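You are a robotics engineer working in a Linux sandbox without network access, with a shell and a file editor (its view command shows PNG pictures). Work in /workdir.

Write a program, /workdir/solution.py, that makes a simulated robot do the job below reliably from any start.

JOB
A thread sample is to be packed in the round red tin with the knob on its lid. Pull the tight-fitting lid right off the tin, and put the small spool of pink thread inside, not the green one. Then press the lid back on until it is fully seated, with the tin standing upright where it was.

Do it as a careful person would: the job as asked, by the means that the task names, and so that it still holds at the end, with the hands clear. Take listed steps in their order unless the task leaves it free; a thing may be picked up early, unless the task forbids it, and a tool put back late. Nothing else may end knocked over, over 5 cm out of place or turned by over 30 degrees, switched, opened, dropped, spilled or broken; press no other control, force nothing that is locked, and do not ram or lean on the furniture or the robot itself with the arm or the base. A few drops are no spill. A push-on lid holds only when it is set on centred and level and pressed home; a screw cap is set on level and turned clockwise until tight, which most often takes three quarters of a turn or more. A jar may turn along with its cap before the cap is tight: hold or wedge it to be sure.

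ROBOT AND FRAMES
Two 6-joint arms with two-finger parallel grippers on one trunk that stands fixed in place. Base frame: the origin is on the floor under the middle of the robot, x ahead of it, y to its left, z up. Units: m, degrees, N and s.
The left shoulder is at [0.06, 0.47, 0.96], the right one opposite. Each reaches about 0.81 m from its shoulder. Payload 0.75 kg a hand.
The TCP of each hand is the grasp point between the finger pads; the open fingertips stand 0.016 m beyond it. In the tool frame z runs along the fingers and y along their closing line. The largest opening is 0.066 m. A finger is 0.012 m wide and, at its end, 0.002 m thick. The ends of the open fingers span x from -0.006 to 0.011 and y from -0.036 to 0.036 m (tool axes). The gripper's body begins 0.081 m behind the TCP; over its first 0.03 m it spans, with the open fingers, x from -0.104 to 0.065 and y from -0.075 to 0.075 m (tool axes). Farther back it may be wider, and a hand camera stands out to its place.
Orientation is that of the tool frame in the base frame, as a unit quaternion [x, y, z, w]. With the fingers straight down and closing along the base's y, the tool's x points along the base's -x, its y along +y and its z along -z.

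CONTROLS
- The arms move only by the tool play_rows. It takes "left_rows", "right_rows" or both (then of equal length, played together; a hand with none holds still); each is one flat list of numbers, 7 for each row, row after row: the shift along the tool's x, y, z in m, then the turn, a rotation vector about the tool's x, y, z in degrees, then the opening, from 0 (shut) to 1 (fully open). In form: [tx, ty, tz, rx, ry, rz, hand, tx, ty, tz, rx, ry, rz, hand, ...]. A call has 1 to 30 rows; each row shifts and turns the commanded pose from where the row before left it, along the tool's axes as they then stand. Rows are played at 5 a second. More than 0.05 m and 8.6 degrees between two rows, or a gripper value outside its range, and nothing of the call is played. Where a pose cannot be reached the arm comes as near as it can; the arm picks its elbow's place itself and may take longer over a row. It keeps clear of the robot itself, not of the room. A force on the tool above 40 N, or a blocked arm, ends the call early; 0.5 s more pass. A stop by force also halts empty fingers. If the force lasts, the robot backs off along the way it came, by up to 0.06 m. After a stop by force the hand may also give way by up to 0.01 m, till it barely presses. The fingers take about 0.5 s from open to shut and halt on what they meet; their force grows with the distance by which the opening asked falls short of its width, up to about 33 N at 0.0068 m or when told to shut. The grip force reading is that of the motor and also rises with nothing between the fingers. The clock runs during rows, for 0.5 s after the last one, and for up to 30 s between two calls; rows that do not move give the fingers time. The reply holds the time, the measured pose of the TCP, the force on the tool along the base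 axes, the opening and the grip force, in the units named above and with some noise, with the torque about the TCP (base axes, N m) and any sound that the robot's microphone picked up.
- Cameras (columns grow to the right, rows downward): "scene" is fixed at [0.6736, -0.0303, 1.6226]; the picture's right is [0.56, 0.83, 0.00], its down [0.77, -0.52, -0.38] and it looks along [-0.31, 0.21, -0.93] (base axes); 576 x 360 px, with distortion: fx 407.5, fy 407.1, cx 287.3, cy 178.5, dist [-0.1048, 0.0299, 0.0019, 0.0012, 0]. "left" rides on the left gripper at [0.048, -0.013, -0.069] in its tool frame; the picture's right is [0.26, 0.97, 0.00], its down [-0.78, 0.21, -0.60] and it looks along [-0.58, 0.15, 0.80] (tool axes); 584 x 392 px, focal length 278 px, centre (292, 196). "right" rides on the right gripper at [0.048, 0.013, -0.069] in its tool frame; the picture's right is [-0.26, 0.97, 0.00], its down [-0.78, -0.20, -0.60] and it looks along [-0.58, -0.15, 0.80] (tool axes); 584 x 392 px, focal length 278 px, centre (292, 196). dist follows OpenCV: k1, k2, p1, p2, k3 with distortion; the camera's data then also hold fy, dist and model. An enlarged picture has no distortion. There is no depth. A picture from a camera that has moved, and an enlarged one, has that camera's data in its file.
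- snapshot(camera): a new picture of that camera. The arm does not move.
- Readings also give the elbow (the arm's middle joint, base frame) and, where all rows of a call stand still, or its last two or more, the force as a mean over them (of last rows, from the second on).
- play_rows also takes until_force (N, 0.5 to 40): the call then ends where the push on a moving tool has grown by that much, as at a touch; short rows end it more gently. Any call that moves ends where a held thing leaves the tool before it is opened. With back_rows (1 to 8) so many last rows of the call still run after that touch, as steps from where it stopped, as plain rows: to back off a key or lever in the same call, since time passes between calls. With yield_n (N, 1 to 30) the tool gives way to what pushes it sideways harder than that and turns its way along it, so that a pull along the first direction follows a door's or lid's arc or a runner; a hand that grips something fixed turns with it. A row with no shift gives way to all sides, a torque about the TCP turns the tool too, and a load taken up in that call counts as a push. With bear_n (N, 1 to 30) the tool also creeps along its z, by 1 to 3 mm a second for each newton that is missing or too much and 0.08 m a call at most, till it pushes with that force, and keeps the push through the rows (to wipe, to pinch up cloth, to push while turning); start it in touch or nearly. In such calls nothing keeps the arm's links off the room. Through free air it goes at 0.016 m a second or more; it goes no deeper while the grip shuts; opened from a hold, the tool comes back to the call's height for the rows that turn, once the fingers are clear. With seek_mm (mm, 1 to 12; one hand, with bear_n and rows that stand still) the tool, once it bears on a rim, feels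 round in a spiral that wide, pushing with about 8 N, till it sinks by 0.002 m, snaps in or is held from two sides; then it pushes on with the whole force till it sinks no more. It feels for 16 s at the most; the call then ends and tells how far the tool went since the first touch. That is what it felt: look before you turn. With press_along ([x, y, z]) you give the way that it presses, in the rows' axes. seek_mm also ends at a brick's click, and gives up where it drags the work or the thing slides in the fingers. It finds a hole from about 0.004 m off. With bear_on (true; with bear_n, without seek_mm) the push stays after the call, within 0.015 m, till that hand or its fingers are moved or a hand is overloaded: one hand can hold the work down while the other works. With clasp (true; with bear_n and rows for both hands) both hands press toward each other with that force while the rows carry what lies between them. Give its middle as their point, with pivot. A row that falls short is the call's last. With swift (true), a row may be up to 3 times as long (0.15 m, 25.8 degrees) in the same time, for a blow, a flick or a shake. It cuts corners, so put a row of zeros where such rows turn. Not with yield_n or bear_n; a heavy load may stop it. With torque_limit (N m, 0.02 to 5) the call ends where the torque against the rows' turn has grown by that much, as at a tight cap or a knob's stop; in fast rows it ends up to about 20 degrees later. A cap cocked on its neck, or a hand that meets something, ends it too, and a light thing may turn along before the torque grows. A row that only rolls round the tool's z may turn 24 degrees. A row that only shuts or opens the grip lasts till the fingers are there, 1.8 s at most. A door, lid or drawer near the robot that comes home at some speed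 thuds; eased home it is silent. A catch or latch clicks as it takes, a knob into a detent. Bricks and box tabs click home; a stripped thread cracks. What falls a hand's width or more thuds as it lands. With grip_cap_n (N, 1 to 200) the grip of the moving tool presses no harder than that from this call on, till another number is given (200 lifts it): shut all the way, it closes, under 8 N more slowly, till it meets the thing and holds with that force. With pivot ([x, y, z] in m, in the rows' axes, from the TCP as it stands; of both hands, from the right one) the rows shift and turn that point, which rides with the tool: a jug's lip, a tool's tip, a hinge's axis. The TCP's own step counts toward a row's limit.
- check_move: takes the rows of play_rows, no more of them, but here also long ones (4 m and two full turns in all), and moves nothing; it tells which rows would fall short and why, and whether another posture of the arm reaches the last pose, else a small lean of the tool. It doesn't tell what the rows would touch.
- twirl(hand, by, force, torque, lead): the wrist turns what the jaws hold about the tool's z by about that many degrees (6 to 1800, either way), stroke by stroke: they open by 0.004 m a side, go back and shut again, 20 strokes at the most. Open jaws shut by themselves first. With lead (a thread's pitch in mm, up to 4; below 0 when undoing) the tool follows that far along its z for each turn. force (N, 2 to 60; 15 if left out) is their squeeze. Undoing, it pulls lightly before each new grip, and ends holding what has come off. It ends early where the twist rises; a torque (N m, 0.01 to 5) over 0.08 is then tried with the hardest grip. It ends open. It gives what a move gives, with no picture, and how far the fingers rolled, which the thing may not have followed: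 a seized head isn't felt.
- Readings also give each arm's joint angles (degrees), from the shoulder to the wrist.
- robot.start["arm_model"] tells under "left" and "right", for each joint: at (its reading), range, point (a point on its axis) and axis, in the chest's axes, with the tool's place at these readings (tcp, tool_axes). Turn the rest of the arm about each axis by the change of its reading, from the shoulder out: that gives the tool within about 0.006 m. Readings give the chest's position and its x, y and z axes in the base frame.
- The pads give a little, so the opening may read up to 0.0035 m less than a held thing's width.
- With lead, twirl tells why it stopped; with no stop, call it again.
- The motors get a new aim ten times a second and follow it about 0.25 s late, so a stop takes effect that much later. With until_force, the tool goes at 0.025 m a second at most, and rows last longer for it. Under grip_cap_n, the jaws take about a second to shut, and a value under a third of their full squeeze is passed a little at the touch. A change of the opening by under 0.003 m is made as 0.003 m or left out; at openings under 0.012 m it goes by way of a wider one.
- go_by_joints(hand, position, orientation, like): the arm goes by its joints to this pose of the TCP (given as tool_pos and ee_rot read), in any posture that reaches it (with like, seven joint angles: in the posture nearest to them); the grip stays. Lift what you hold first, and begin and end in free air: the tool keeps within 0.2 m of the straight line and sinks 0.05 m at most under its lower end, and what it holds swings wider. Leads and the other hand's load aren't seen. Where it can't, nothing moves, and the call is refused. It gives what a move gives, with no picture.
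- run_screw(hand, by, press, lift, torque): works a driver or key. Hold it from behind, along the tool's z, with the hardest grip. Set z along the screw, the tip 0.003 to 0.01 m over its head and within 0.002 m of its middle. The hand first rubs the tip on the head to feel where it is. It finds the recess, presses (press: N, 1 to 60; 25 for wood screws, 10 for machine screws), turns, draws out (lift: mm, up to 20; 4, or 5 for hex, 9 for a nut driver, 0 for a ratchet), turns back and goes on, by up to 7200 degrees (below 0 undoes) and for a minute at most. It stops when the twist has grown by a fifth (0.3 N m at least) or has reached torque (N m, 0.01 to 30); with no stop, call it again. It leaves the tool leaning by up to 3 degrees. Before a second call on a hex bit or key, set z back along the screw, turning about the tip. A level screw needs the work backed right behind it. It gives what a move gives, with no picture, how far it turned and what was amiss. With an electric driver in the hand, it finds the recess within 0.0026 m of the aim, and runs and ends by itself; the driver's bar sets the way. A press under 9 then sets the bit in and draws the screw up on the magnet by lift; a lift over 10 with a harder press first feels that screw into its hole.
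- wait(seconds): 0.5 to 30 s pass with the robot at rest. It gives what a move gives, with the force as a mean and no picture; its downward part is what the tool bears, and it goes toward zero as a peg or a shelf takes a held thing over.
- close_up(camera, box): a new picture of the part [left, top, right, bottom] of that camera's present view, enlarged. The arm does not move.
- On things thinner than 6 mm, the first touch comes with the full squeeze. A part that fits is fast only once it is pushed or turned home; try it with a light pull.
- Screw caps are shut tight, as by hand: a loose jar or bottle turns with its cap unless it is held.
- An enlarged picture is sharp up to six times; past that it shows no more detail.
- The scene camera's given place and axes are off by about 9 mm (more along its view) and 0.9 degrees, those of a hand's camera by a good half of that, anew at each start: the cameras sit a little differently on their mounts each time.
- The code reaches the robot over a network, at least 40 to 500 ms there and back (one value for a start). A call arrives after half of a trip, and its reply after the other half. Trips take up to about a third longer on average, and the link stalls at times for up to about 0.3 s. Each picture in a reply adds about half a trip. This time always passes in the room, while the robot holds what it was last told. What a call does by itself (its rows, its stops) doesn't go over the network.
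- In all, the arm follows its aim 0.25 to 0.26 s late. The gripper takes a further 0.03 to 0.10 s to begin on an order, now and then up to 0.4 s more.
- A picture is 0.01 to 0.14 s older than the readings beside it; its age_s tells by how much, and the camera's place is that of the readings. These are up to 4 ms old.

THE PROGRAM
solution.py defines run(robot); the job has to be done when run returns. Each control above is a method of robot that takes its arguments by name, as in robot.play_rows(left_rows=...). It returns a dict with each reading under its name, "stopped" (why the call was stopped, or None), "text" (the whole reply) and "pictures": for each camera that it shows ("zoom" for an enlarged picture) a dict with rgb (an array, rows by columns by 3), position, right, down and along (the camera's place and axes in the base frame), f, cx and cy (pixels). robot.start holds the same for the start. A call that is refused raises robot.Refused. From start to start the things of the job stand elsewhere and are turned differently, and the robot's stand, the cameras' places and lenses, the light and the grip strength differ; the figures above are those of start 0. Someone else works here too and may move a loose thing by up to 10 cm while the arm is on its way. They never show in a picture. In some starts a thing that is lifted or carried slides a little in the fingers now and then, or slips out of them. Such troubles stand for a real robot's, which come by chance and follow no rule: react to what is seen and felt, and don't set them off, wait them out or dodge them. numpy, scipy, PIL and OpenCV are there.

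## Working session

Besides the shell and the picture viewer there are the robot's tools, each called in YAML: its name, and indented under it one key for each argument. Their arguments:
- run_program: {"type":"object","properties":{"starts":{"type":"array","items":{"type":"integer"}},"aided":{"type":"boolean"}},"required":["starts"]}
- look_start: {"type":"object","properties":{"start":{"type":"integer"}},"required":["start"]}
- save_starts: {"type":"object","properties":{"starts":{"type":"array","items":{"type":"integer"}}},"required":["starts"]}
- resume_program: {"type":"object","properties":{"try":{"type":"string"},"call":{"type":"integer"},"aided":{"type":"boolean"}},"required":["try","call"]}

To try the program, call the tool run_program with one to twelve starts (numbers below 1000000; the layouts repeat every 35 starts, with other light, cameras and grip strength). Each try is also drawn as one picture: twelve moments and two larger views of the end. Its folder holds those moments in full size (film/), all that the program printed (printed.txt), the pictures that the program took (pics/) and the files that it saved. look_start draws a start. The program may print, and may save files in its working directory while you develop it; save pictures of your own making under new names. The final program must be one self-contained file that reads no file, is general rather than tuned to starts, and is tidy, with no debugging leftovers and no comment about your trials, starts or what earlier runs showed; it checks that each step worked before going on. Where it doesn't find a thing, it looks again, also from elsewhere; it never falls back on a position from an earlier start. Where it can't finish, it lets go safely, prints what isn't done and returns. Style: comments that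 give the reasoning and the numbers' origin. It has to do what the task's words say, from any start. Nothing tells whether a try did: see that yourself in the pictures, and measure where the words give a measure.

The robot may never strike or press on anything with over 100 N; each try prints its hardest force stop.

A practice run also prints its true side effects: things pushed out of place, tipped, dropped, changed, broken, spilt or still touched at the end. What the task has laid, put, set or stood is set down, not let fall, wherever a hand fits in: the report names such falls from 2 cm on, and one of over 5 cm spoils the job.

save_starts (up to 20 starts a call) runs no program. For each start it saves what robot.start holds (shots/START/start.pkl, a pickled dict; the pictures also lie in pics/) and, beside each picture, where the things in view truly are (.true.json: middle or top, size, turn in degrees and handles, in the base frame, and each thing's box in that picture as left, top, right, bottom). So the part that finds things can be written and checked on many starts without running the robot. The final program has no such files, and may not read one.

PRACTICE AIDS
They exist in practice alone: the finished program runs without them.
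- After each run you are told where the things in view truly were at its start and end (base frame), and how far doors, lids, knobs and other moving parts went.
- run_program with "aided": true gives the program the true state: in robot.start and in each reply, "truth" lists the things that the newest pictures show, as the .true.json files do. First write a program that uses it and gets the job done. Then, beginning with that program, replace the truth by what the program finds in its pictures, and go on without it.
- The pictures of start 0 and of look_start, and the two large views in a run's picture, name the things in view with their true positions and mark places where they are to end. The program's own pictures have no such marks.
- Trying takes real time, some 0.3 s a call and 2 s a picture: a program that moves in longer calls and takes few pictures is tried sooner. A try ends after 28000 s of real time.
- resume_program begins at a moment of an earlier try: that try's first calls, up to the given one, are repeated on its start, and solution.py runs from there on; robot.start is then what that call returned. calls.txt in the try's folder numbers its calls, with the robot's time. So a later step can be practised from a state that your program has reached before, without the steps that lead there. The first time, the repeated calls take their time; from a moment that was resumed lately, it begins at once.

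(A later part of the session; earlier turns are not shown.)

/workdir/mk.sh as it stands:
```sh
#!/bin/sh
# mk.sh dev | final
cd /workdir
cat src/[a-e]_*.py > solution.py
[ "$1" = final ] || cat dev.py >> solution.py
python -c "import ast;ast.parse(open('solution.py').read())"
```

```bash
cd /workdir && cat src/e_job.py
```

```text
# ---------------------------------------------------------------------------------------- Planning

KNOB_GRIP = 0.020  # The TCP's height over the lid: pads around the knob, fingertips 4 mm clear.
SPOOL_OPENING = 0.8  # 53 mm: ample around the spool, yet narrow enough inside the tin.

Obstacle = namedtuple("Obstacle", "centre radius top hollow")
Plan = namedtuple("Plan", "arm pick_axes place place_axes")


def hand_points():
    """Points on the tapering fingers, the gripper's body and its camera, in tool axes."""
    points, inner = [], 0.033 * SPOOL_OPENING
    for back in np.linspace(0, 0.097, 9):
        outer = min(inner + 0.003 + 0.43 * back, 0.075)
        across = [-outer, -inner, inner, outer]
        points.append(grid([-0.34 * back, 0.0095 + 0.3 * back], across, [0.016 - back]))
    points.append(grid(np.linspace(-0.104, 0.065, 9), np.linspace(-0.075, 0.075, 7), [-0.081]))
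    points.append(grid([0.036, 0.06], [-0.025, 0, 0.025], [-0.057, -0.07]))
    return np.vstack(points)


HAND = hand_points()


def clearance(tcps, axes, obstacles):
    """The least gap between the hand in these places and the upright cylinders or the table."""
    points = tcps[:, None] + HAND @ axes.T
    least = points[:, HAND[:, 2] < -0.03, 2].min() - TABLE_Z  # The fingertips may come close.
    for centre, radius, top, hollow in obstacles:
        beside = apart(points, centre) - radius
        beside = np.abs(beside) if hollow else np.maximum(beside, 0)
        least = min(least, np.hypot(beside, np.maximum(points[..., 2] - top, 0)).min())
    return least


def awkwardness(arm, point, axes, distances, obstacles):
    """The cost of coming at a point with these tool axes, through these distances before it.

    One unit is a swing of 60 degrees out of the arm's plane; a gap under 25 mm soon costs more.
    A wrist that is nearly straight is ruled out, as it cannot follow small moves.
    """
    tcps = np.array([stand_off(point, axes, distance) for distance in distances])
    tcps = np.vstack([tcps, at_height(tcps, np.maximum(tcps[:, 2], TRAVEL_Z))])
    stretch, bend = arm.posture(tcps, axes)
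    swing = slope(axes[:, 1], level(arm.heading(point) + 90))
    if stretch.max() > REACH + 0.015 or bend.min() < 10 or swing > 105:
        return np.inf
    gap = clearance(tcps, axes, obstacles)
    return (swing / 60 + 150 * max(0, 0.025 - gap) + 1000 * max(0, 0.008 - gap)
            + 300 * max(0, stretch.max() - REACH + 0.005))


def grip_point(spool):
    """High on a standing spool, to keep the hand out of the tin; tips just clear of the table else."""
    return spool.centre + (0.012 if spool.axis[2] > 0.5 else 0.005) * UP


def cheapest(options):
    return min(options, key=lambda option: option[0], default=(np.inf, None))


# ----------------------------------------------------------------------------------------- The job

LID_CARRY_Z = 0.89  # Clears the rim even if the lid swings by 30 degrees in the fingers.
# The lid has about 1 mm of play on the tin, less than the arm's error. So it goes on as by hand:
# its near side dips over the rim 10 mm short of the tin and is pushed against the wall, which
# centres the two; then it is levelled, lowered, and slides the tin back. A dip of 7 degrees uses
# most of the lid's depth. Rows: the mouth's place ahead of and above the rim's middle, and the dip.
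HOOKING = [(-0.010, 0.023, 7), (-0.010, -0.001, 7), (0.004, -0.003, 7),
           (0.007, -0.011, 0), (0.007, -0.016, 0), (-0.001, -0.016, 0)]
MOST_STEPS, MOST_SETBACKS = 24, 8  # With no setback, the job takes five to seven steps.


class Job:
    def __init__(self, robot):
        self.robot = robot
        self.arms = [Arm(robot, "left"), Arm(robot, "right")]
        self.arm = None  # The arm that handles the lid. Places are kept as this one sees them.
        self.tin = self.lid = self.spool = self.green = None
        self.held = None  # The lid's pose in the tool frame, while it is carried.
        self.scene, self.surveys = None, []
        self.bad_spots, self.tried_grips = [], []
        self.lid_untouched, self.lid_aside = True, False
        self.spool_untouched, self.left_over_tin = True, False
        self.packed = self.closed = False

    # Looking

    def only(self, arm):
        """Park every arm but this one."""
        for other in self.arms:
            if other is not arm:
                other.park()
        return arm

    def nearer_arm(self, point):
        return min(self.arms, key=lambda arm: apart(arm.shoulder, point))

    def in_tin(self, point, margin=0.008):
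        return apart(point, self.tin) < TIN_RADIUS - margin

    def look_at(self, arm, point, distance, tilt=0):
        axes = tool_axes(arm.heading(point), arm.tilt_for(point, distance, tilt))
        self.only(arm).travel(stand_off(point, axes, distance), axes)
        return arm.look()

    def survey(self, near):
        """Wide views from the hands, working outward along the table from a place."""
        for side in (0, -0.2, 0.2, -0.4, 0.4, -0.6, 0.6):
            point = at_height(near + [0, side, 0], TABLE_Z + 0.02)
            if abs(point[1]) < 0.7:
                self.surveys.append(self.look_at(self.nearer_arm(point), point, 0.3, 20))
                yield self.surveys[-1]

    def lid_resting(self, places):
        """How the lid would lie: seated at first; later on the tin, leaning against it, or flat."""
        if self.lid_untouched:
            return at_height(places, SEATED_Z), UP + 0 * places
        distance = apart(places, self.tin)
        kind = np.digitize(distance, [0.08, 0.16])
        # From the table up to the rim, the lid slopes by about 25 degrees.
        away = at_height(places - self.tin, 0) * (np.array([0, 0.47, 0])[kind] / (distance + 1e-9))[:, None]
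        return at_height(places, np.array([0.818, 0.80, LAID_Z])[kind]), unit(UP + away)

    def lid_guesses(self):
        """Where the lid was last, then where the scene camera and the hands' wide views show it."""
        if self.lid is not None:
            yield self.lid.centre
        self.only(None)
        self.scene = View(self.robot.snapshot(camera="scene")["pictures"]["scene"])
        middle = np.array([0.48, 0, 0])  # The middle of the strip of table that the arms reach.
        for view in chain([self.scene], self.survey(middle)):
            lid, score = search_disc(view, middle, (0.22, 0.7), True, self.lid_resting)
            if score > 0.3:
                yield lid.centre

    def find_lid(self):
        for guess in self.lid_guesses():
            if self.lid_untouched:
                self.arm = self.nearer_arm(guess)
            for _ in range(3):  # It is measured well only from the front, so follow it till it is.
                view = self.look_at(self.arm, guess, 0.12)
                rough, score = search_disc(view, guess, (0.12, 0.12), True, self.lid_resting)
                lid, support = fit_disc(view, rough, True, 0.01, 4)
                if score < 0.3 or support < 0.5:
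                    break
                if apart(lid.centre, guess) < 0.03:
                    self.note_lid(lid)
                    return
                guess = lid.centre
        raise Setback("the lid is not to be seen")

    def note_lid(self, lid):
        if self.lid_untouched:  # Level and at a known height, it shows the error of the readings.
            lid = self.arm.correct(lid, SEATED_Z)
            self.tin = at_height(lid.centre, RIM_Z)
        self.lid = lid

    def find_rim(self, arm, distances, tilt=0):
        """Measure the open tin from these distances; return how far off it was from where expected."""
        rim = self.tin
        for distance in distances:
            view = self.look_at(arm, rim + KNOB_GRIP * UP, distance, tilt)
            span = (0.12, 0.12) if distance > 0.05 else (0.016, 0.016)
            rough, score = search_disc(view, rim, span, False,
                                       lambda places: (at_height(places, RIM_Z), UP + 0 * places))
            found, support = fit_disc(view, rough, False, 0.01, 0.15 if arm is self.arm else 2)
            if score < 0.4 or support < 0.6:
                raise Setback("the open tin is not to be seen")
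            rim = found.centre
        off = apart(rim, self.tin)
        if arm is self.arm or off > 0.03:
            self.tin = rim
        else:  # The two arms may disagree by up to 3 cm; the other one adopts the lid arm's view.
            arm.shift(at_height(self.tin - rim, 0))
        return off

    def spools_in(self, view, near, within):
        """The pink spools that a view shows near a place. It notes the green one as well.

        The flowers printed on the papers match a spool by up to 0.6, so more is asked.
        """
        def possible(spool):
            if spool.match < 0.62 or abs(spool.centre[0] - self.tin[0]) > 0.25:
                return False
            if self.in_tin(spool.centre):
                return not self.spool_untouched
            # What shows through the tin's mouth and is not on its floor is a gleam on its wall.
            return not self.in_tin(view.onto(spool.centre - view.origin, RIM_Z), 0.025)

        for green in find_spools(view, "green"):
            if possible(green) and slope(unit(view.origin - green.centre)) < 60:
                self.green = green.centre
                break
        return [spool for spool in find_spools(view, "pink")
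                if possible(spool) and apart(spool.centre, near) < within]

    def see_spool(self, arm, guess):
        """Look closely for the spool within 13 cm of a place: it may have been moved by 10 cm."""
        for spool in self.spools_in(self.look_at(arm, guess, 0.16, 15), guess, 0.13):
            if spool.match > 0.72:
                self.spool = spool
                return True
        return False

    def spool_guesses(self):
        """Where the spool was last, then where wide views show it, then the tin."""
        if self.spool is not None:
            yield self.spool.centre
        side = self.tin[1] - 0.2 if self.spool is None else self.spool.centre[1]
        for view in self.survey(np.array([self.tin[0], side, 0])):
            yield from (spool.centre for spool in self.spools_in(view, self.tin, np.inf))
        yield at_height(self.tin, TABLE_Z + 0.02)

    def find_spool(self):
        return any(self.see_spool(self.arm if self.in_tin(guess) else self.nearer_arm(guess), guess)
                   for guess in self.spool_guesses())

    # Choosing places and grips

    def obstacles(self):
        things = [Obstacle(self.tin, TIN_RADIUS, RIM_Z, True)]
        if self.lid_aside:
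            things.append(Obstacle(self.lid.centre, LID_RADIUS, LAID_Z + 0.003, False))
            things.append(Obstacle(self.lid.centre, KNOB_RADIUS, LAID_Z + KNOB_GRIP, False))
        if self.green is not None:
            things.append(Obstacle(self.green, SPOOL_RADIUS + 0.005, TABLE_Z + SPOOL_LENGTH, False))
        return things

    def free_table(self):
        """Table cells of 5 mm, each with its distance from all that was not seen to be bare."""
        xs, ys = self.tin[0] + np.arange(-0.16, 0.25, 0.005), np.arange(-0.8, 0.8, 0.005)
        cells = grid(xs, ys, [TABLE_Z])
        bare = np.any([bare_table(view, cells) for view in [self.scene] + self.surveys], axis=0)
        bare = cv2.medianBlur(bare.reshape(len(xs), -1).astype(np.uint8), 3)
        room = 0.005 * distance_transform_edt(np.pad(bare, 1))[1:-1, 1:-1].ravel()
        for thing in self.obstacles():
            room = np.minimum(room, apart(cells, thing.centre) - thing.radius)
        for spot in self.bad_spots:
            room[apart(cells, spot) < 0.05] = 0
        return cells, room

    def lid_spot(self, tilt):
        """A free place for the lid near the tin, that leaves the fingers room at the spool."""
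        arm = self.arm
        for side in (0, 0.25, 0.5):
            if side:  # Nothing so far: look further along the table on this arm's side.
                point = at_height(self.tin + [0, side * np.sign(arm.shoulder[1]), 0], TABLE_Z)
                self.surveys.append(self.look_at(arm, point, 0.3, 10))
            cells, room = self.free_table()
            gap = np.minimum(room, apart(cells, self.spool.centre) - 0.05) - LID_RADIUS
            wrist = apart(cells, arm.shoulder) - WRIST_TO_TCP * np.sin(np.radians(tilt))
            # The lid stays in the tin's row: ahead is the edge, and the white paper behind looks bare.
            behind = cells[:, 0] - self.tin[0]
            usable = ((gap > 0.015) & (behind > -0.022) & (behind < 0.058)
                      & (np.hypot(wrist, LID_CARRY_Z + WRIST_TO_TCP - arm.shoulder[2]) < REACH))
            if usable.any():
                cost = apart(cells, self.tin) + 0.2 * wrist - 3 * np.minimum(gap, 0.035)
                return cells[np.where(usable, cost, np.inf).argmin()]
        raise Setback("there is no free place for the lid")

    def plan_spool(self):
        """Choose the arm, the grip and the place to put the spool: the tin, or a stop nearer to it.

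        The tilt is the same at both ends, so that the spool is put down as it stood or lay.
        """
        spool, obstacles = self.spool, self.obstacles()
        standing = spool.axis[2] > 0.5
        rest_z = TABLE_Z + (SPOOL_LENGTH / 2 if standing else SPOOL_RADIUS)
        grip = grip_point(spool._replace(centre=at_height(spool.centre, rest_z)))
        tried = [axes for place, axes in self.tried_grips if apart(place, grip) < 0.02]
        cells, room = self.free_table()
        to_go = apart(cells, self.arm.shoulder)
        stops = ((room > 0.05) & (cells[:, 0] > self.tin[0] - 0.06) & (apart(cells, grip) > 0.06)
                 & (to_go > 0.55) & (to_go < apart(grip, self.arm.shoulder) - 0.04))

        def picks(arm, tilt):
            if standing:
                headings = [(arm.heading(grip) + swing, 0) for swing in range(-90, 91, 15)]
            else:  # Around the thread rather than by the ends, which leave the fingers little room.
                along = np.degrees(np.arctan2(spool.axis[1], spool.axis[0]))
                headings = [(along + 90 * quarter, 2 * (quarter % 2)) for quarter in range(4)]
            for heading, extra in headings:
                axes = tool_axes(heading, tilt)
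                # A grip that has failed here makes way for another; at 15 degrees the thread shows best.
                extra += 2 * sum(np.linalg.norm(axes - other) < 0.3 for other in tried)
                extra += abs(tilt - 15) / 20
                yield extra + awkwardness(arm, grip, axes, (0, 0.035, 0.07, 0.12), obstacles), axes

        def puts(arm, tilt):
            # A tilted hand clears the rim better beyond the tin's middle. A stop costs 4 at the least.
            places = [(0, at_height(self.tin, grip[2] + TIN_FLOOR_Z - TABLE_Z), beyond)
                      for beyond in (0, 0.012, 0.024)]
            wrist = apart(cells, arm.shoulder) - WRIST_TO_TCP * np.sin(np.radians(tilt))
            merit = np.where(stops & (wrist < REACH - 0.025), np.minimum(room, 0.08) - to_go, -np.inf)
            if merit.max() > -np.inf:
                stop = merit.argmax()
                places.append((4 + 30 * max(0, to_go[stop] - 0.6), at_height(cells[stop], grip[2]), 0))
            for extra, middle, beyond in places:
                for heading in arm.heading(middle) + np.arange(-45, 46, 15):
                    place, axes = middle + beyond * level(heading), tool_axes(heading, tilt)
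                    yield extra + awkwardness(arm, place, axes, (0,), obstacles), (place, axes)

        plans = []
        for arm in self.arms:
            for tilt in range(5, 56, 5):
                pick_cost, pick = cheapest(picks(arm, tilt))
                if pick_cost < np.inf:
                    put_cost, put = cheapest(puts(arm, tilt))
                    plans.append((pick_cost + put_cost + 0.3 * (arm is not self.arm), Plan(arm, pick, *put)))
        cost, plan = cheapest(plans)
        if cost > 20:
            raise Setback("no hand can get at the pink spool")
        return plan

    # The lid

    def take_lid(self, tilt):
        """Grip the knob, looking anew on the way in, and pull the lid up along its own axis."""
        arm = self.only(self.arm)
        upright = tool_axes(arm.heading(self.lid.centre), arm.tilt_for(self.lid.centre, 0, tilt))

        def before_knob(distance):
            axes = turn_between(UP, self.lid.normal) @ upright
            return stand_off(self.lid.centre + KNOB_GRIP * self.lid.normal, axes, distance), axes

        arm.travel(*before_knob(0.07))
        for distance in (0.03, 0.008, 0):
            lid, support = fit_disc(arm.look(), self.lid, True, 0.005, 1.5)
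            if support < 0.4:
                raise Setback("the lid is no longer where it was seen")
            self.note_lid(lid)
            arm.move(*before_knob(distance), 0.01, free=distance > 0)
        arm.take(0.014, 0.024)  # The knob is 20 mm wide, and the pads give a little.
        self.lid_untouched = self.lid_aside = False
        # The fingers centre the knob along their closing line.
        centre = arm.axes.T @ (self.lid.centre - arm.tcp) * [1, 0, 1]
        self.held = Disc(centre, arm.axes.T @ self.lid.normal)
        arm.move(arm.tcp + 0.02 * self.lid.normal, arm.axes, 0.004, free=False)
        arm.rise(LID_CARRY_Z)

    def pose_for_lid(self, mouth, tilt, normal=UP):
        """The pose of the hand that puts the middle of the held lid's mouth at a place."""
        axes = tool_axes(self.arm.heading(mouth), tilt)
        axes = turn_between(axes @ self.held.normal, normal) @ axes
        return mouth + LID_DEPTH * normal - axes @ self.held.centre, axes

    def carry_lid(self, place, tilt):
        """Bring the lid over a place and measure how it now hangs: the knob can swivel in the pads."""
        arm = self.arm
        tcp, axes = self.pose_for_lid(place, tilt)
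        arm.move(at_height(tcp, LID_CARRY_Z), axes, 0.015)
        view, fits = arm.look(), []
        knob = self.held.centre + KNOB_RISE * self.held.normal
        for swing in sorted(range(-30, 31, 5), key=abs):
            normal = turn(np.radians([0, swing, 0])) @ self.held.normal
            guess = Disc(arm.tcp + arm.axes @ (knob - KNOB_RISE * normal), arm.axes @ normal)
            fits.append(fit_disc(view, guess, True, 0.002, 2))
            if fits[-1][1] > 0.8:
                break
        lid, support = max(fits, key=lambda fit: fit[1])
        if support > 0.5:
            self.held = Disc(arm.axes.T @ (lid.centre - arm.tcp), arm.axes.T @ lid.normal)

    def lay_lid_aside(self):
        """See whether the lid lies flat on the table clear of the tin; if not, put it there."""
        self.find_lid()
        if (self.lid.centre[2] < LAID_Z + 0.012 and slope(self.lid.normal) < 6
                and apart(self.lid.centre, self.tin) > TIN_RADIUS + LID_RADIUS + 0.008):
            self.lid_aside = True
            return
        if self.lid_untouched:  # The lid also ties the scene camera to the hand's view.
            seen, score = search_disc(self.scene, self.tin, (0.05, 0.05), True, self.lid_resting)
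            if score > 0.3:
                self.scene.origin += at_height(self.tin - seen.centre, 0)
        if self.spool is None and not self.find_spool():
            raise Setback("the pink spool is not to be seen")
        arm, tilt = self.arm, self.arm.tilt_for(self.tin, 0)
        spot = self.lid_spot(tilt)
        self.take_lid(tilt)
        self.carry_lid(spot, tilt)
        tcp, axes = self.pose_for_lid(spot, tilt)
        arm.move(at_height(tcp, TRAVEL_Z), axes, 0.01)
        if arm.lower(tcp, axes) > 0.015:
            self.bad_spots.append(spot)
            raise Setback("the lid met something above the table")
        self.lid = Disc(at_height(spot, LAID_Z), UP)
        arm.let_go(0.5)

    def close_tin(self):
        # The rim is measured with the hand nearly as it will hold the lid, so that errors cancel.
        arm, tilt = self.arm, self.arm.tilt_for(self.tin, 0)
        self.find_rim(arm, (0.1, 0.04), tilt)
        if not self.in_tin(self.spool.centre, 0):
            self.packed = self.left_over_tin = False
            raise Setback("the tin is not where the spool was left")
        self.find_lid()
        self.take_lid(tilt)
        self.carry_lid(self.tin, tilt)
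        outward = level(arm.heading(self.tin))
        for ahead, up, dip in HOOKING:
            normal = unit(UP - np.tan(np.radians(dip)) * outward)
            tcp, axes = self.pose_for_lid(self.tin + ahead * outward + up * UP, tilt, normal)
            arm.move(tcp, axes, 0.004, free=up > 0)
        if arm.tcp[2] - tcp[2] > 0.008:  # Caught on the rim, it stands 10 mm or more too high.
            raise Setback("the lid does not slip over the rim")
        self.lid, arm.taken_from = Disc(at_height(self.tin, SEATED_Z), UP), None
        self.press_home(tilt)

    def press_home(self, tilt):
        """Press ever harder till the lid snaps home, let go of it, and see that it sits low and level."""
        arm = self.arm
        for force in (14, 20, 26, 30):  # A push fit takes up to about 25 N.
            with suppress(Setback):  # Friction in the reading may trip the robot's limit of 40 N.
                arm.press(force)
            if arm.latched:
                break
        snapped = arm.latched
        arm.press(5)  # Ease off, but don't pull: the lightest lift would open the lid again.
        arm.let_go(0.5)
        if snapped and not arm.latched:
            raise Setback("the lid came loose again")
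        view = self.look_at(arm, self.lid.centre + KNOB_GRIP * UP, 0.04, tilt)
        lid, support = fit_disc(view, self.lid, True, 0.005, 2)
        slack = 2 if snapped else 1  # The picture is good to about 1 mm and half a degree.
        if support < 0.5 or lid.centre[2] > SEATED_Z + 0.002 * slack or slope(lid.normal) > 1.3 * slack:
            raise Setback("the lid is not fully seated")
        self.closed = True

    # The spool

    def take_spool(self, arm, axes):
        """Close in on the spool in stages; it has to stay where it was seen, within the slack."""
        self.tried_grips.append((self.spool.centre, axes))
        self.only(arm).travel(stand_off(grip_point(self.spool), axes, 0.12), axes)
        arm.jaws(SPOOL_OPENING)
        for slack, distance in ((0.03, 0.07), (0.015, 0.03), (0.012, 0), (0.008, None)):
            seen = self.spools_in(arm.look(), self.spool.centre, slack)
            if not seen:
                raise Setback("the spool is no longer where it was seen")
            if distance is not None:
                self.spool = seen[0]
                tcp = stand_off(grip_point(self.spool), axes, distance)
                if arm.move(tcp, axes, 0.01, free=distance > 0) > 0.012:
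                    raise Setback("the hand fell short on its way to the spool")
        arm.take(0.018, 0.047)  # From the squeezed thread to the spool's length.
        self.spool_untouched = self.left_over_tin = False

    def pack_spool(self):
        """See whether the spool is in the tin; if not, carry it there, or a stage nearer."""
        found = self.find_spool()
        if not found and not self.left_over_tin:
            raise Setback("the pink spool is not to be seen")
        # Left over the tin and nowhere on the table, it can only lie hidden behind the tin's wall.
        if not found or self.in_tin(self.spool.centre):
            self.packed = True
            return
        plan, unchecked = self.plan_spool(), list(self.arms)
        while self.in_tin(plan.place) and plan.arm in unchecked:
            # The arm that is to reach into the tin must have seen both it and the spool.
            unchecked.remove(plan.arm)
            if self.find_rim(plan.arm, (0.1,)) > 0.006:
                self.see_spool(plan.arm, self.spool.centre)
                plan = self.plan_spool()
        arm, axes = plan.arm, plan.place_axes
        self.take_spool(arm, plan.pick_axes)
        offset = plan.pick_axes.T @ (grip_point(self.spool) - arm.tcp) * [1, 0, 1]
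        floor = TIN_FLOOR_Z if self.in_tin(plan.place) else TABLE_Z
        tcp = at_height(plan.place - axes @ offset, arm.tcp[2] + floor - TABLE_Z)
        arm.travel(at_height(tcp, TRAVEL_Z), axes, 0.015)
        if arm.lower(tcp, axes) > 0.02:
            self.bad_spots.append(plan.place)
            raise Setback("the spool met something on its way down")
        self.note_left(plan.place)
        arm.let_go(SPOOL_OPENING)

    # The whole job

    def note_left(self, place):
        """What was carried has left the hand over this place, so the search for it begins there."""
        if self.lid_aside:
            self.spool = self.spool._replace(centre=at_height(place, TABLE_Z + SPOOL_LENGTH / 2))
            self.left_over_tin = self.in_tin(place, 0)
        else:
            self.lid = Disc(at_height(place, LAID_Z), UP)

    def empty_hands(self):
        """Put back what a hand still holds, and leave it open above the things."""
        for arm in self.arms:
            if arm.parked:
                continue
            arm.read(self.robot.wait(seconds=1.5))  # What has slipped out comes to rest meanwhile.
            arm.adrift = True
            if arm.taken_from is not None:
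                if arm.width > 0.01:
                    tcp, axes = arm.taken_from
                    arm.rise(LID_CARRY_Z)
                    arm.move(at_height(tcp, LID_CARRY_Z), axes, 0.015)
                    for _ in range(3):  # Never let go high up on the word of a single touch.
                        if arm.lower(tcp, axes) < 0.015:
                            break
                self.note_left(arm.tcp)
            arm.let_go(max(arm.opening, SPOOL_OPENING))

    def work(self):
        """Go step by step till the tin is closed or tries run out; then get both hands clear."""
        setbacks, upset = 0, False
        for step in range(MOST_STEPS + 3):  # The last three are kept for getting clear.
            try:
                if upset:
                    self.empty_hands()
                    upset = False
                if self.closed or setbacks >= MOST_SETBACKS or step >= MOST_STEPS:
                    self.only(None)
                    return True
                if not self.lid_aside:
                    self.lay_lid_aside()
                elif not self.packed:
                    self.pack_spool()
                else:
                    self.close_tin()
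            except (Setback, self.robot.Refused) as setback:
                print(f"Setback: {setback}")
                setbacks, upset = setbacks + 1, True
        return False


def run(robot):
    job = Job(robot)
    hands_clear = job.work()
    steps = (("the lid is not off the tin", not job.lid_untouched),
             ("the pink spool is not in the tin", job.packed),
             ("the lid is not pressed back on", job.closed),
             ("the hands are not clear", hands_clear))
    missing = [words for words, done in steps if not done]
    print("Not done: " + "; ".join(missing) + "." if missing else "Done: the pink spool is in the closed tin.")
```

```bash
cd /workdir && cat dev.py summ.sh slide.py recl.py
```

```text
# ---------------- development only ----------------
import pickle as _pk, traceback as _tb, functools as _ft, builtins as _bi
np.set_printoptions(precision=1, suppress=True, linewidth=200)
_OUT = open('out.txt', 'w')
def P(*a):
    _bi.print(*a, file=_OUT); _OUT.flush()
def print(*a):
    _bi.print(*[str(x)[:110] for x in a]); P('PRINT', *a)
class Rec:
    def __init__(s, robot):
        s._r = robot; s.Refused = robot.Refused; s.start = robot.start; s.log = []; s.tag = ''; s.state = None; s.tru = {}; s.green = None; s.t = 0
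        s._keep('start', {}, robot.start)
    def _keep(s, name, kw, rep):
        d = {k: v for k, v in rep.items() if k not in ('pictures',)}
        if 'truth' in d:
            d['truth'] = [t for t in d['truth'] if t['name'] in ('trimmings tin', 'lid', 'thread spool')]
            for t in d['truth']:
                if t['name'] != 'thread spool': s.tru[t['name'][:3]] = t
            if s.green is None and s.tru: s.green = np.array(list(s.tru.values())[0]['centre']) + [0, -.35, 0]
            for t in d['truth']:
                if t['name'] == 'thread spool' and s.green is not None and apart(t['centre'], s.green) > .012: s.tru['sp'] = t
        d['pictures'] = {c: {**p, 'rgb': cv2.imencode('.jpg', p['rgb'][..., ::-1], [1, 97])[1]} for c, p in rep.get('pictures', {}).items()}
        if 't' in rep: s.t = rep['t']; s.state = {k: v for k, v in rep.items() if k not in ('pictures', 'text', 'truth', 'arm_model')}
        s.log.append(dict(call=name, kw=kw, rep=d, tag=s.tag, state=s.state, tru=dict(s.tru)))
    def __getattr__(s, name):
        f = getattr(s._r, name)
        def g(**kw):
            rep = f(**kw); s._keep(name, kw, rep); return rep
        return g
    def c(s, k): return np.array(s.tru[k]['centre']) if k in s.tru else np.full(3, np.nan)
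    def rel(s):
        if 'lid' not in s.tru or 'tri' not in s.tru: return ''
        return f"tin {s.c('tri')*1000} lid-tin {(s.c('lid')-s.c('tri'))*1000-[0,0,33]} tilt {s.tru['lid']['tilt']}"
_R = None; _STACK = []
def _wrap(owner, name, after):
    f = owner[name] if isinstance(owner, dict) else getattr(owner, name)
    def g(*a, **k):
        out = f(*a, **k); after(out, *a, **k); return out
    if isinstance(owner, dict): owner[name] = g
    else: setattr(owner, name, g)
def _step(name):
    f = getattr(Job, name)
    def g(*a, **k):
        P(f'== {name} t={_R.t} call={len(_R.log)}'); _STACK.append(name); _R.tag = name
        try: return f(*a, **k)
        finally: _STACK.pop(); _R.tag = _STACK[-1] if _STACK else ''
    setattr(Job, name, g)
for _n in ('find_lid', 'find_rim', 'find_spool', 'take_lid', 'carry_lid', 'lay_lid_aside', 'close_tin', 'pack_spool', 'empty_hands', 'take_spool', 'press_home'): _step(_n)
def _mv(out, a, tcp, axes, step=0, free=True):
    P(f"  mv {a.name[0]} {a.tcp*1000} e {(a.tcp-tcp)*1000} r {np.degrees(Rotation.from_matrix(a.axes@axes.T).magnitude()):.1f} F {a.reply[a.name+'_wrist_force']} w {a.width}", _R.rel() if a.opening == 0 and a.width < .022 else '')
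_wrap(Arm, 'move', _mv)
_wrap(Arm, 'press', lambda o, a, f: P(f"  press {f} {a.latched} {a.tcp*1000} F {a.reply[a.name+'_wrist_force']} d {np.degrees(a.command-a.joints)}", _R.rel()))
_wrap(Arm, 'anchor', lambda o, a, *x: P(f"  anchor {a.name[0]} {a.tcp*1000}"))
_wrap(Arm, 'let_go', lambda o, a, *x: P(f"  let go {a.latched}", _R.rel(), _R.tru.get('sp',{}).get('tilt')))
_wrap(Arm, 'lower', lambda o, a, *x: P(f"  lowered {o*1000:.1f}"))
_wrap(Arm, 'take', lambda o, a, *x: P(f"  took w {a.width} {a.tcp*1000}"))
_wrap(globals(), 'fit_disc', lambda o, v, g, is_lid, *a, **k: P(f"  [{len(_R.log)-1}] fit {'lid' if is_lid else 'rim'} {o[0].centre*1000} n {np.degrees(o[0].normal[:2])} sup {o[1]:.2f} vs true {(o[0].centre-_R.c('lid' if is_lid else 'tri'))*1000+[0,0,2 if is_lid else -30]}"))
_wrap(globals(), 'find_spools', lambda o, v, c, *a: P(f"  [{len(_R.log)-1}] {c}", *[f"{s.centre*1000} {'UL'[int(s.axis[2]<.5)]} {s.match:.2f} vs {(s.centre-_R.c('sp'))*1000 if c=='pink' else ''};" for s in o if s.match > .55]) if o or c == 'pink' else 0)
_wrap(globals(), 'search_disc', lambda o, v, n, sp, is_lid, r: P(f"  [{len(_R.log)-1}] search {o[0].centre*1000} t {slope(o[0].normal):.0f} score {o[1]:.2f}"))
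_wrap(Job, 'plan_spool', lambda o, j: P(f"  plan {o.arm.name} tilt {slope(-o.pick_axes[:,2]):.0f} swing {np.degrees(np.arctan2(-o.pick_axes[0,1],o.pick_axes[1,1]))-o.arm.heading(j.spool.centre):.0f} place {o.place*1000} rel {(o.place-j.tin)*1000}"))
_wrap(Job, 'lid_spot', lambda o, j, t: P(f"  spot rel {(o-j.tin)*1000} tilt {t}"))
def _ft(o, j):
    cells, room = o; im = np.clip(room.reshape(-1, 320) / .12 * 255, 0, 255).astype(np.uint8)
    im = np.dstack([im, im, np.where(im == 0, 128, im)]).astype(np.uint8); cv2.imwrite(f'room{len(_R.log)}.png', im[::-1, ::-1])
_wrap(Job, 'free_table', _ft)
_run = run
def run(robot):
    global _R
    _R = Rec(robot)
    try: _run(_R)
    except Exception:
        P(_tb.format_exc()); _bi.print('CRASH', _tb.format_exc()[-300:])
    finally:
        P('END t', _R.t, _R.rel()); _pk.dump(_R.log, open('rec.pkl', 'wb'))
#!/bin/sh
for d in runs/$1_start*; do echo "$d: $(grep END $d/out.txt) | $(grep -c press $d/out.txt) presses $(grep 'let go' $d/out.txt | tail -1 | cut -c1-40)"; done
import pickle,glob,numpy as np,sys
for d in sorted(sum([glob.glob(f'runs/{r}_start*') for r in sys.argv[1:]],[])):
    L=pickle.load(open(d+'/rec.pkl','rb')); out=[];cur=None
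    for i,e in enumerate(L):
        s=e['state']; h=[h for h in('left','right') if s[h+'_finger_force']>8 and .015<s[h+'_gripper_width']<.05]
        if h:
            h=h[0]; p=np.array(s[h+'_tool_pos'])
            k=min([k for k in('lid','sp') if k in e['tru']],key=lambda k:np.linalg.norm(p-e['tru'][k]['centre']))
            if cur is None: cur=[k,[],[]]; out.append(cur)
            cur[1].append((p[2]-e['tru'][k]['centre'][2])*1000); cur[2].append(e['tru'][k]['tilt'])
        else: cur=None
        if e['rep'].get('stopped'): print('   STOP',i,e['rep']['stopped'][:150])
    print(d[5:],' | '.join(f"{k} dz {min(z)-z[0]:.0f}..{max(z)-z[0]:.0f} t{max(t)}" for k,z,t in out))
import pickle,cv2,numpy as np,glob,sys
def load(run):
    L=pickle.load(open(f'runs/{run}/rec.pkl','rb'))
    for e in L:
        for p in e['rep']['pictures'].values(): p['rgb']=cv2.imdecode(p['rgb'],1)[...,::-1 if 'tru' in e else 1].copy()
    return L
def shots(run):
    return [(e['tag'],c,p,e) for e in load(run) for c,p in e['rep']['pictures'].items()]
def mont(ims,fn='pics/m.png',cols=4,scale=.75,labels=None):
    ims=[cv2.resize(i,None,fx=scale,fy=scale,interpolation=cv2.INTER_AREA if scale<1 else cv2.INTER_CUBIC) for i in ims]
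    w=max(i.shape[1] for i in ims);h=max(i.shape[0] for i in ims)
    M=np.zeros((h*((len(ims)+cols-1)//cols),w*cols,3),np.uint8)
    for k,i in enumerate(ims):
        y,x=k//cols*h,k%cols*w; M[y:y+i.shape[0],x:x+i.shape[1]]=i
        if labels: cv2.putText(M,str(labels[k]),(x+3,y+14),0,.5,(0,255,255),1)
    cv2.imwrite(fn,M[...,::-1])
```

```bash
cd /workdir && sed -i 's/if score < 0.3 or support < 0.5:/if score < 0.3 or support < 0.55:/' src/e_job.py && ./mk.sh && ls runs | tail -3
```

```text
016_start23
016_start8
016_start9
```

run_program:
  starts: [15,8,24,25]
  aided: true

```text
start 15: the program ran to its end; ended at 355 s after 153 calls; force stops 0; side effects: none; picture: runs/017_start15/film.png
truly, at the start (base frame, m): trimmings tin middle [0.405, 0.069, 0.78], turned -90.0 degrees; thread spool middle [0.341, -0.163, 0.771], turned 107.0 degrees; lid middle [0.405, 0.069, 0.813], turned -90.0 degrees; thread spool middle [0.405, -0.281, 0.771], turned -90.0 degrees; birch stick middle [0.626, 0.332, 0.757], turned -152.0 degrees; frosted cone pick middle [0.645, 0.362, 0.773], turned -90.0 degrees; frosted pine cone middle [0.673, 0.316, 0.77], turned -90.0 degrees; birch stick middle [0.663, 0.352, 0.756], turned -152.0 degrees; frosted pine cone middle [0.637, 0.407, 0.765], turned -90.0 degrees; card list page middle [0.698, 0.136, 0.758], its own corners [[0.576, 0.226, 0.754], [0.584, 0.046, 0.762], [0.819, 0.057, 0.763], [0.811, 0.236, 0.754]], 100% lying open; cards divider middle [0.699, 0.137, 0.757], its own corners [[0.577, 0.224, 0.753], [0.587, 0.044, 0.762], [0.821, 0.057, 0.762], [0.811, 0.237, 0.753]], 100% lying open; card list page middle [0.7, 0.135, 0.758], its own corners [[0.577, 0.223, 0.753], [0.588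, 0.044, 0.762], [0.823, 0.059, 0.762], [0.811, 0.238, 0.753]], 100% lying open; wool pompom middle [0.712, 0.298, 0.764], turned -89.0 degrees; pine sprig middle [0.712, 0.334, 0.768], turned -89.0 degrees; pine sprig middle [0.737, 0.279, 0.768], turned -90.0 degrees; frosted pine cone middle [0.697, 0.403, 0.774], turned -90.0 degrees
truly, at the end (base frame, m): trimmings tin middle [0.407, 0.068, 0.78], turned -92.0 degrees; mug middle [0.365, -0.7, 0.797], turned -110.0 degrees; thread spool middle [0.405, -0.281, 0.771], turned -90.0 degrees; plywood plaque middle [0.53, 0.71, 0.752], turned -87.0 degrees
truly, parts that move: planner front cover turns from -2 (shut) to 190 (open) degrees: 184.8 at the start, 184.8 to 184.8 on the way, 184.8 at the end; planner back cover turns from 0 (shut) to 190 (open) degrees: 184.8 at the start, 184.8 to 184.8 on the way, 184.8 at the end
Setback: the spool is no longer where it was seen
Setback: the left arm cannot reach its goal
Done: the pink spool is in the closed tin.

start 8: the program ran to its end; ended at 200 s after 106 calls; force stops 0; side effects: none; picture: runs/017_start8/film.png
truly, at the start (base frame, m): trimmings tin middle [0.455, -0.056, 0.78], turned -90.0 degrees; thread spool middle [0.524, -0.208, 0.771], turned 156.0 degrees; lid middle [0.455, -0.056, 0.813], turned -90.0 degrees; thread spool middle [0.455, -0.406, 0.771], turned -90.0 degrees
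truly, at the end (base frame, m): trimmings tin middle [0.456, -0.056, 0.78], turned -89.0 degrees; mug middle [0.415, -0.7, 0.797], turned -110.0 degrees; thread spool middle [0.455, -0.406, 0.771], turned -90.0 degrees
truly, parts that move: planner back cover turns from 0 (shut) to 190 (open) degrees: 184.8 at the start, 184.8 to 184.8 on the way, 184.8 at the end; planner front cover turns from -2 (shut) to 190 (open) degrees: 184.8 at the start, 184.8 to 184.8 on the way, 184.8 at the end; second right pedestal drawer slides from 0 (shut) to 393 (open) mm: 0 at the start, 0 to 0 on the way, 0 at the end; punch lever turns from 0 (shut) to 24 (open) degrees: -0 at the start, -0 to -0 on the way, -0 at the end; punch dies slides from 0 (shut) to 7 (open) mm: -0 at the start, -0 to -0 on the way, -0 at the end
Done: the pink spool is in the closed tin.

start 24: the program ran to its end; ended at 206 s after 104 calls; force stops 0; side effects: none; picture: runs/017_start24/film.png
truly, at the start (base frame, m): trimmings tin middle [0.455, 0.259, 0.78], turned -90.0 degrees; thread spool middle [0.491, 0.057, 0.771], turned -60.0 degrees; thread spool middle [0.455, -0.091, 0.771], turned -90.0 degrees; lid middle [0.455, 0.259, 0.813], turned -90.0 degrees
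truly, at the end (base frame, m): trimmings tin middle [0.459, 0.261, 0.78], turned -90.0 degrees; mug middle [0.415, -0.7, 0.797], turned -110.0 degrees; lid middle [0.459, 0.261, 0.813], turned -91.0 degrees
truly, parts that move: planner front cover turns from -2 (shut) to 190 (open) degrees: 184.8 at the start, 184.8 to 184.8 on the way, 184.8 at the end; planner back cover turns from 0 (shut) to 190 (open) degrees: 184.8 at the start, 184.8 to 184.8 on the way, 184.8 at the end
Done: the pink spool is in the closed tin.

start 25: the program ran to its end; ended at 249 s after 113 calls; force stops 0; side effects: none; picture: runs/017_start25/film.png
truly, at the start (base frame, m): trimmings tin middle [0.455, 0.142, 0.78], turned -90.0 degrees; thread spool middle [0.376, -0.084, 0.771], turned -44.0 degrees; lid middle [0.455, 0.142, 0.813], turned -90.0 degrees; thread spool middle [0.455, -0.208, 0.771], turned -90.0 degrees; birch stick middle [0.676, 0.332, 0.757], turned -152.0 degrees; frosted cone pick middle [0.695, 0.362, 0.773], turned -90.0 degrees; frosted pine cone middle [0.687, 0.407, 0.765], turned -90.0 degrees; frosted pine cone middle [0.723, 0.316, 0.77], turned -90.0 degrees; birch stick middle [0.713, 0.352, 0.756], turned -152.0 degrees
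truly, at the end (base frame, m): mug middle [0.415, -0.7, 0.797], turned -110.0 degrees; thread spool middle [0.455, -0.208, 0.771], turned -90.0 degrees; teaspoon middle [0.5, -0.765, 0.757], turned -2.0 degrees
truly, parts that move: planner front cover turns from -2 (shut) to 190 (open) degrees: 184.8 at the start, 184.8 to 184.8 on the way, 184.8 at the end; planner back cover turns from 0 (shut) to 190 (open) degrees: 184.8 at the start, 184.8 to 184.8 on the way, 184.8 at the end
Done: the pink spool is in the closed tin.
```

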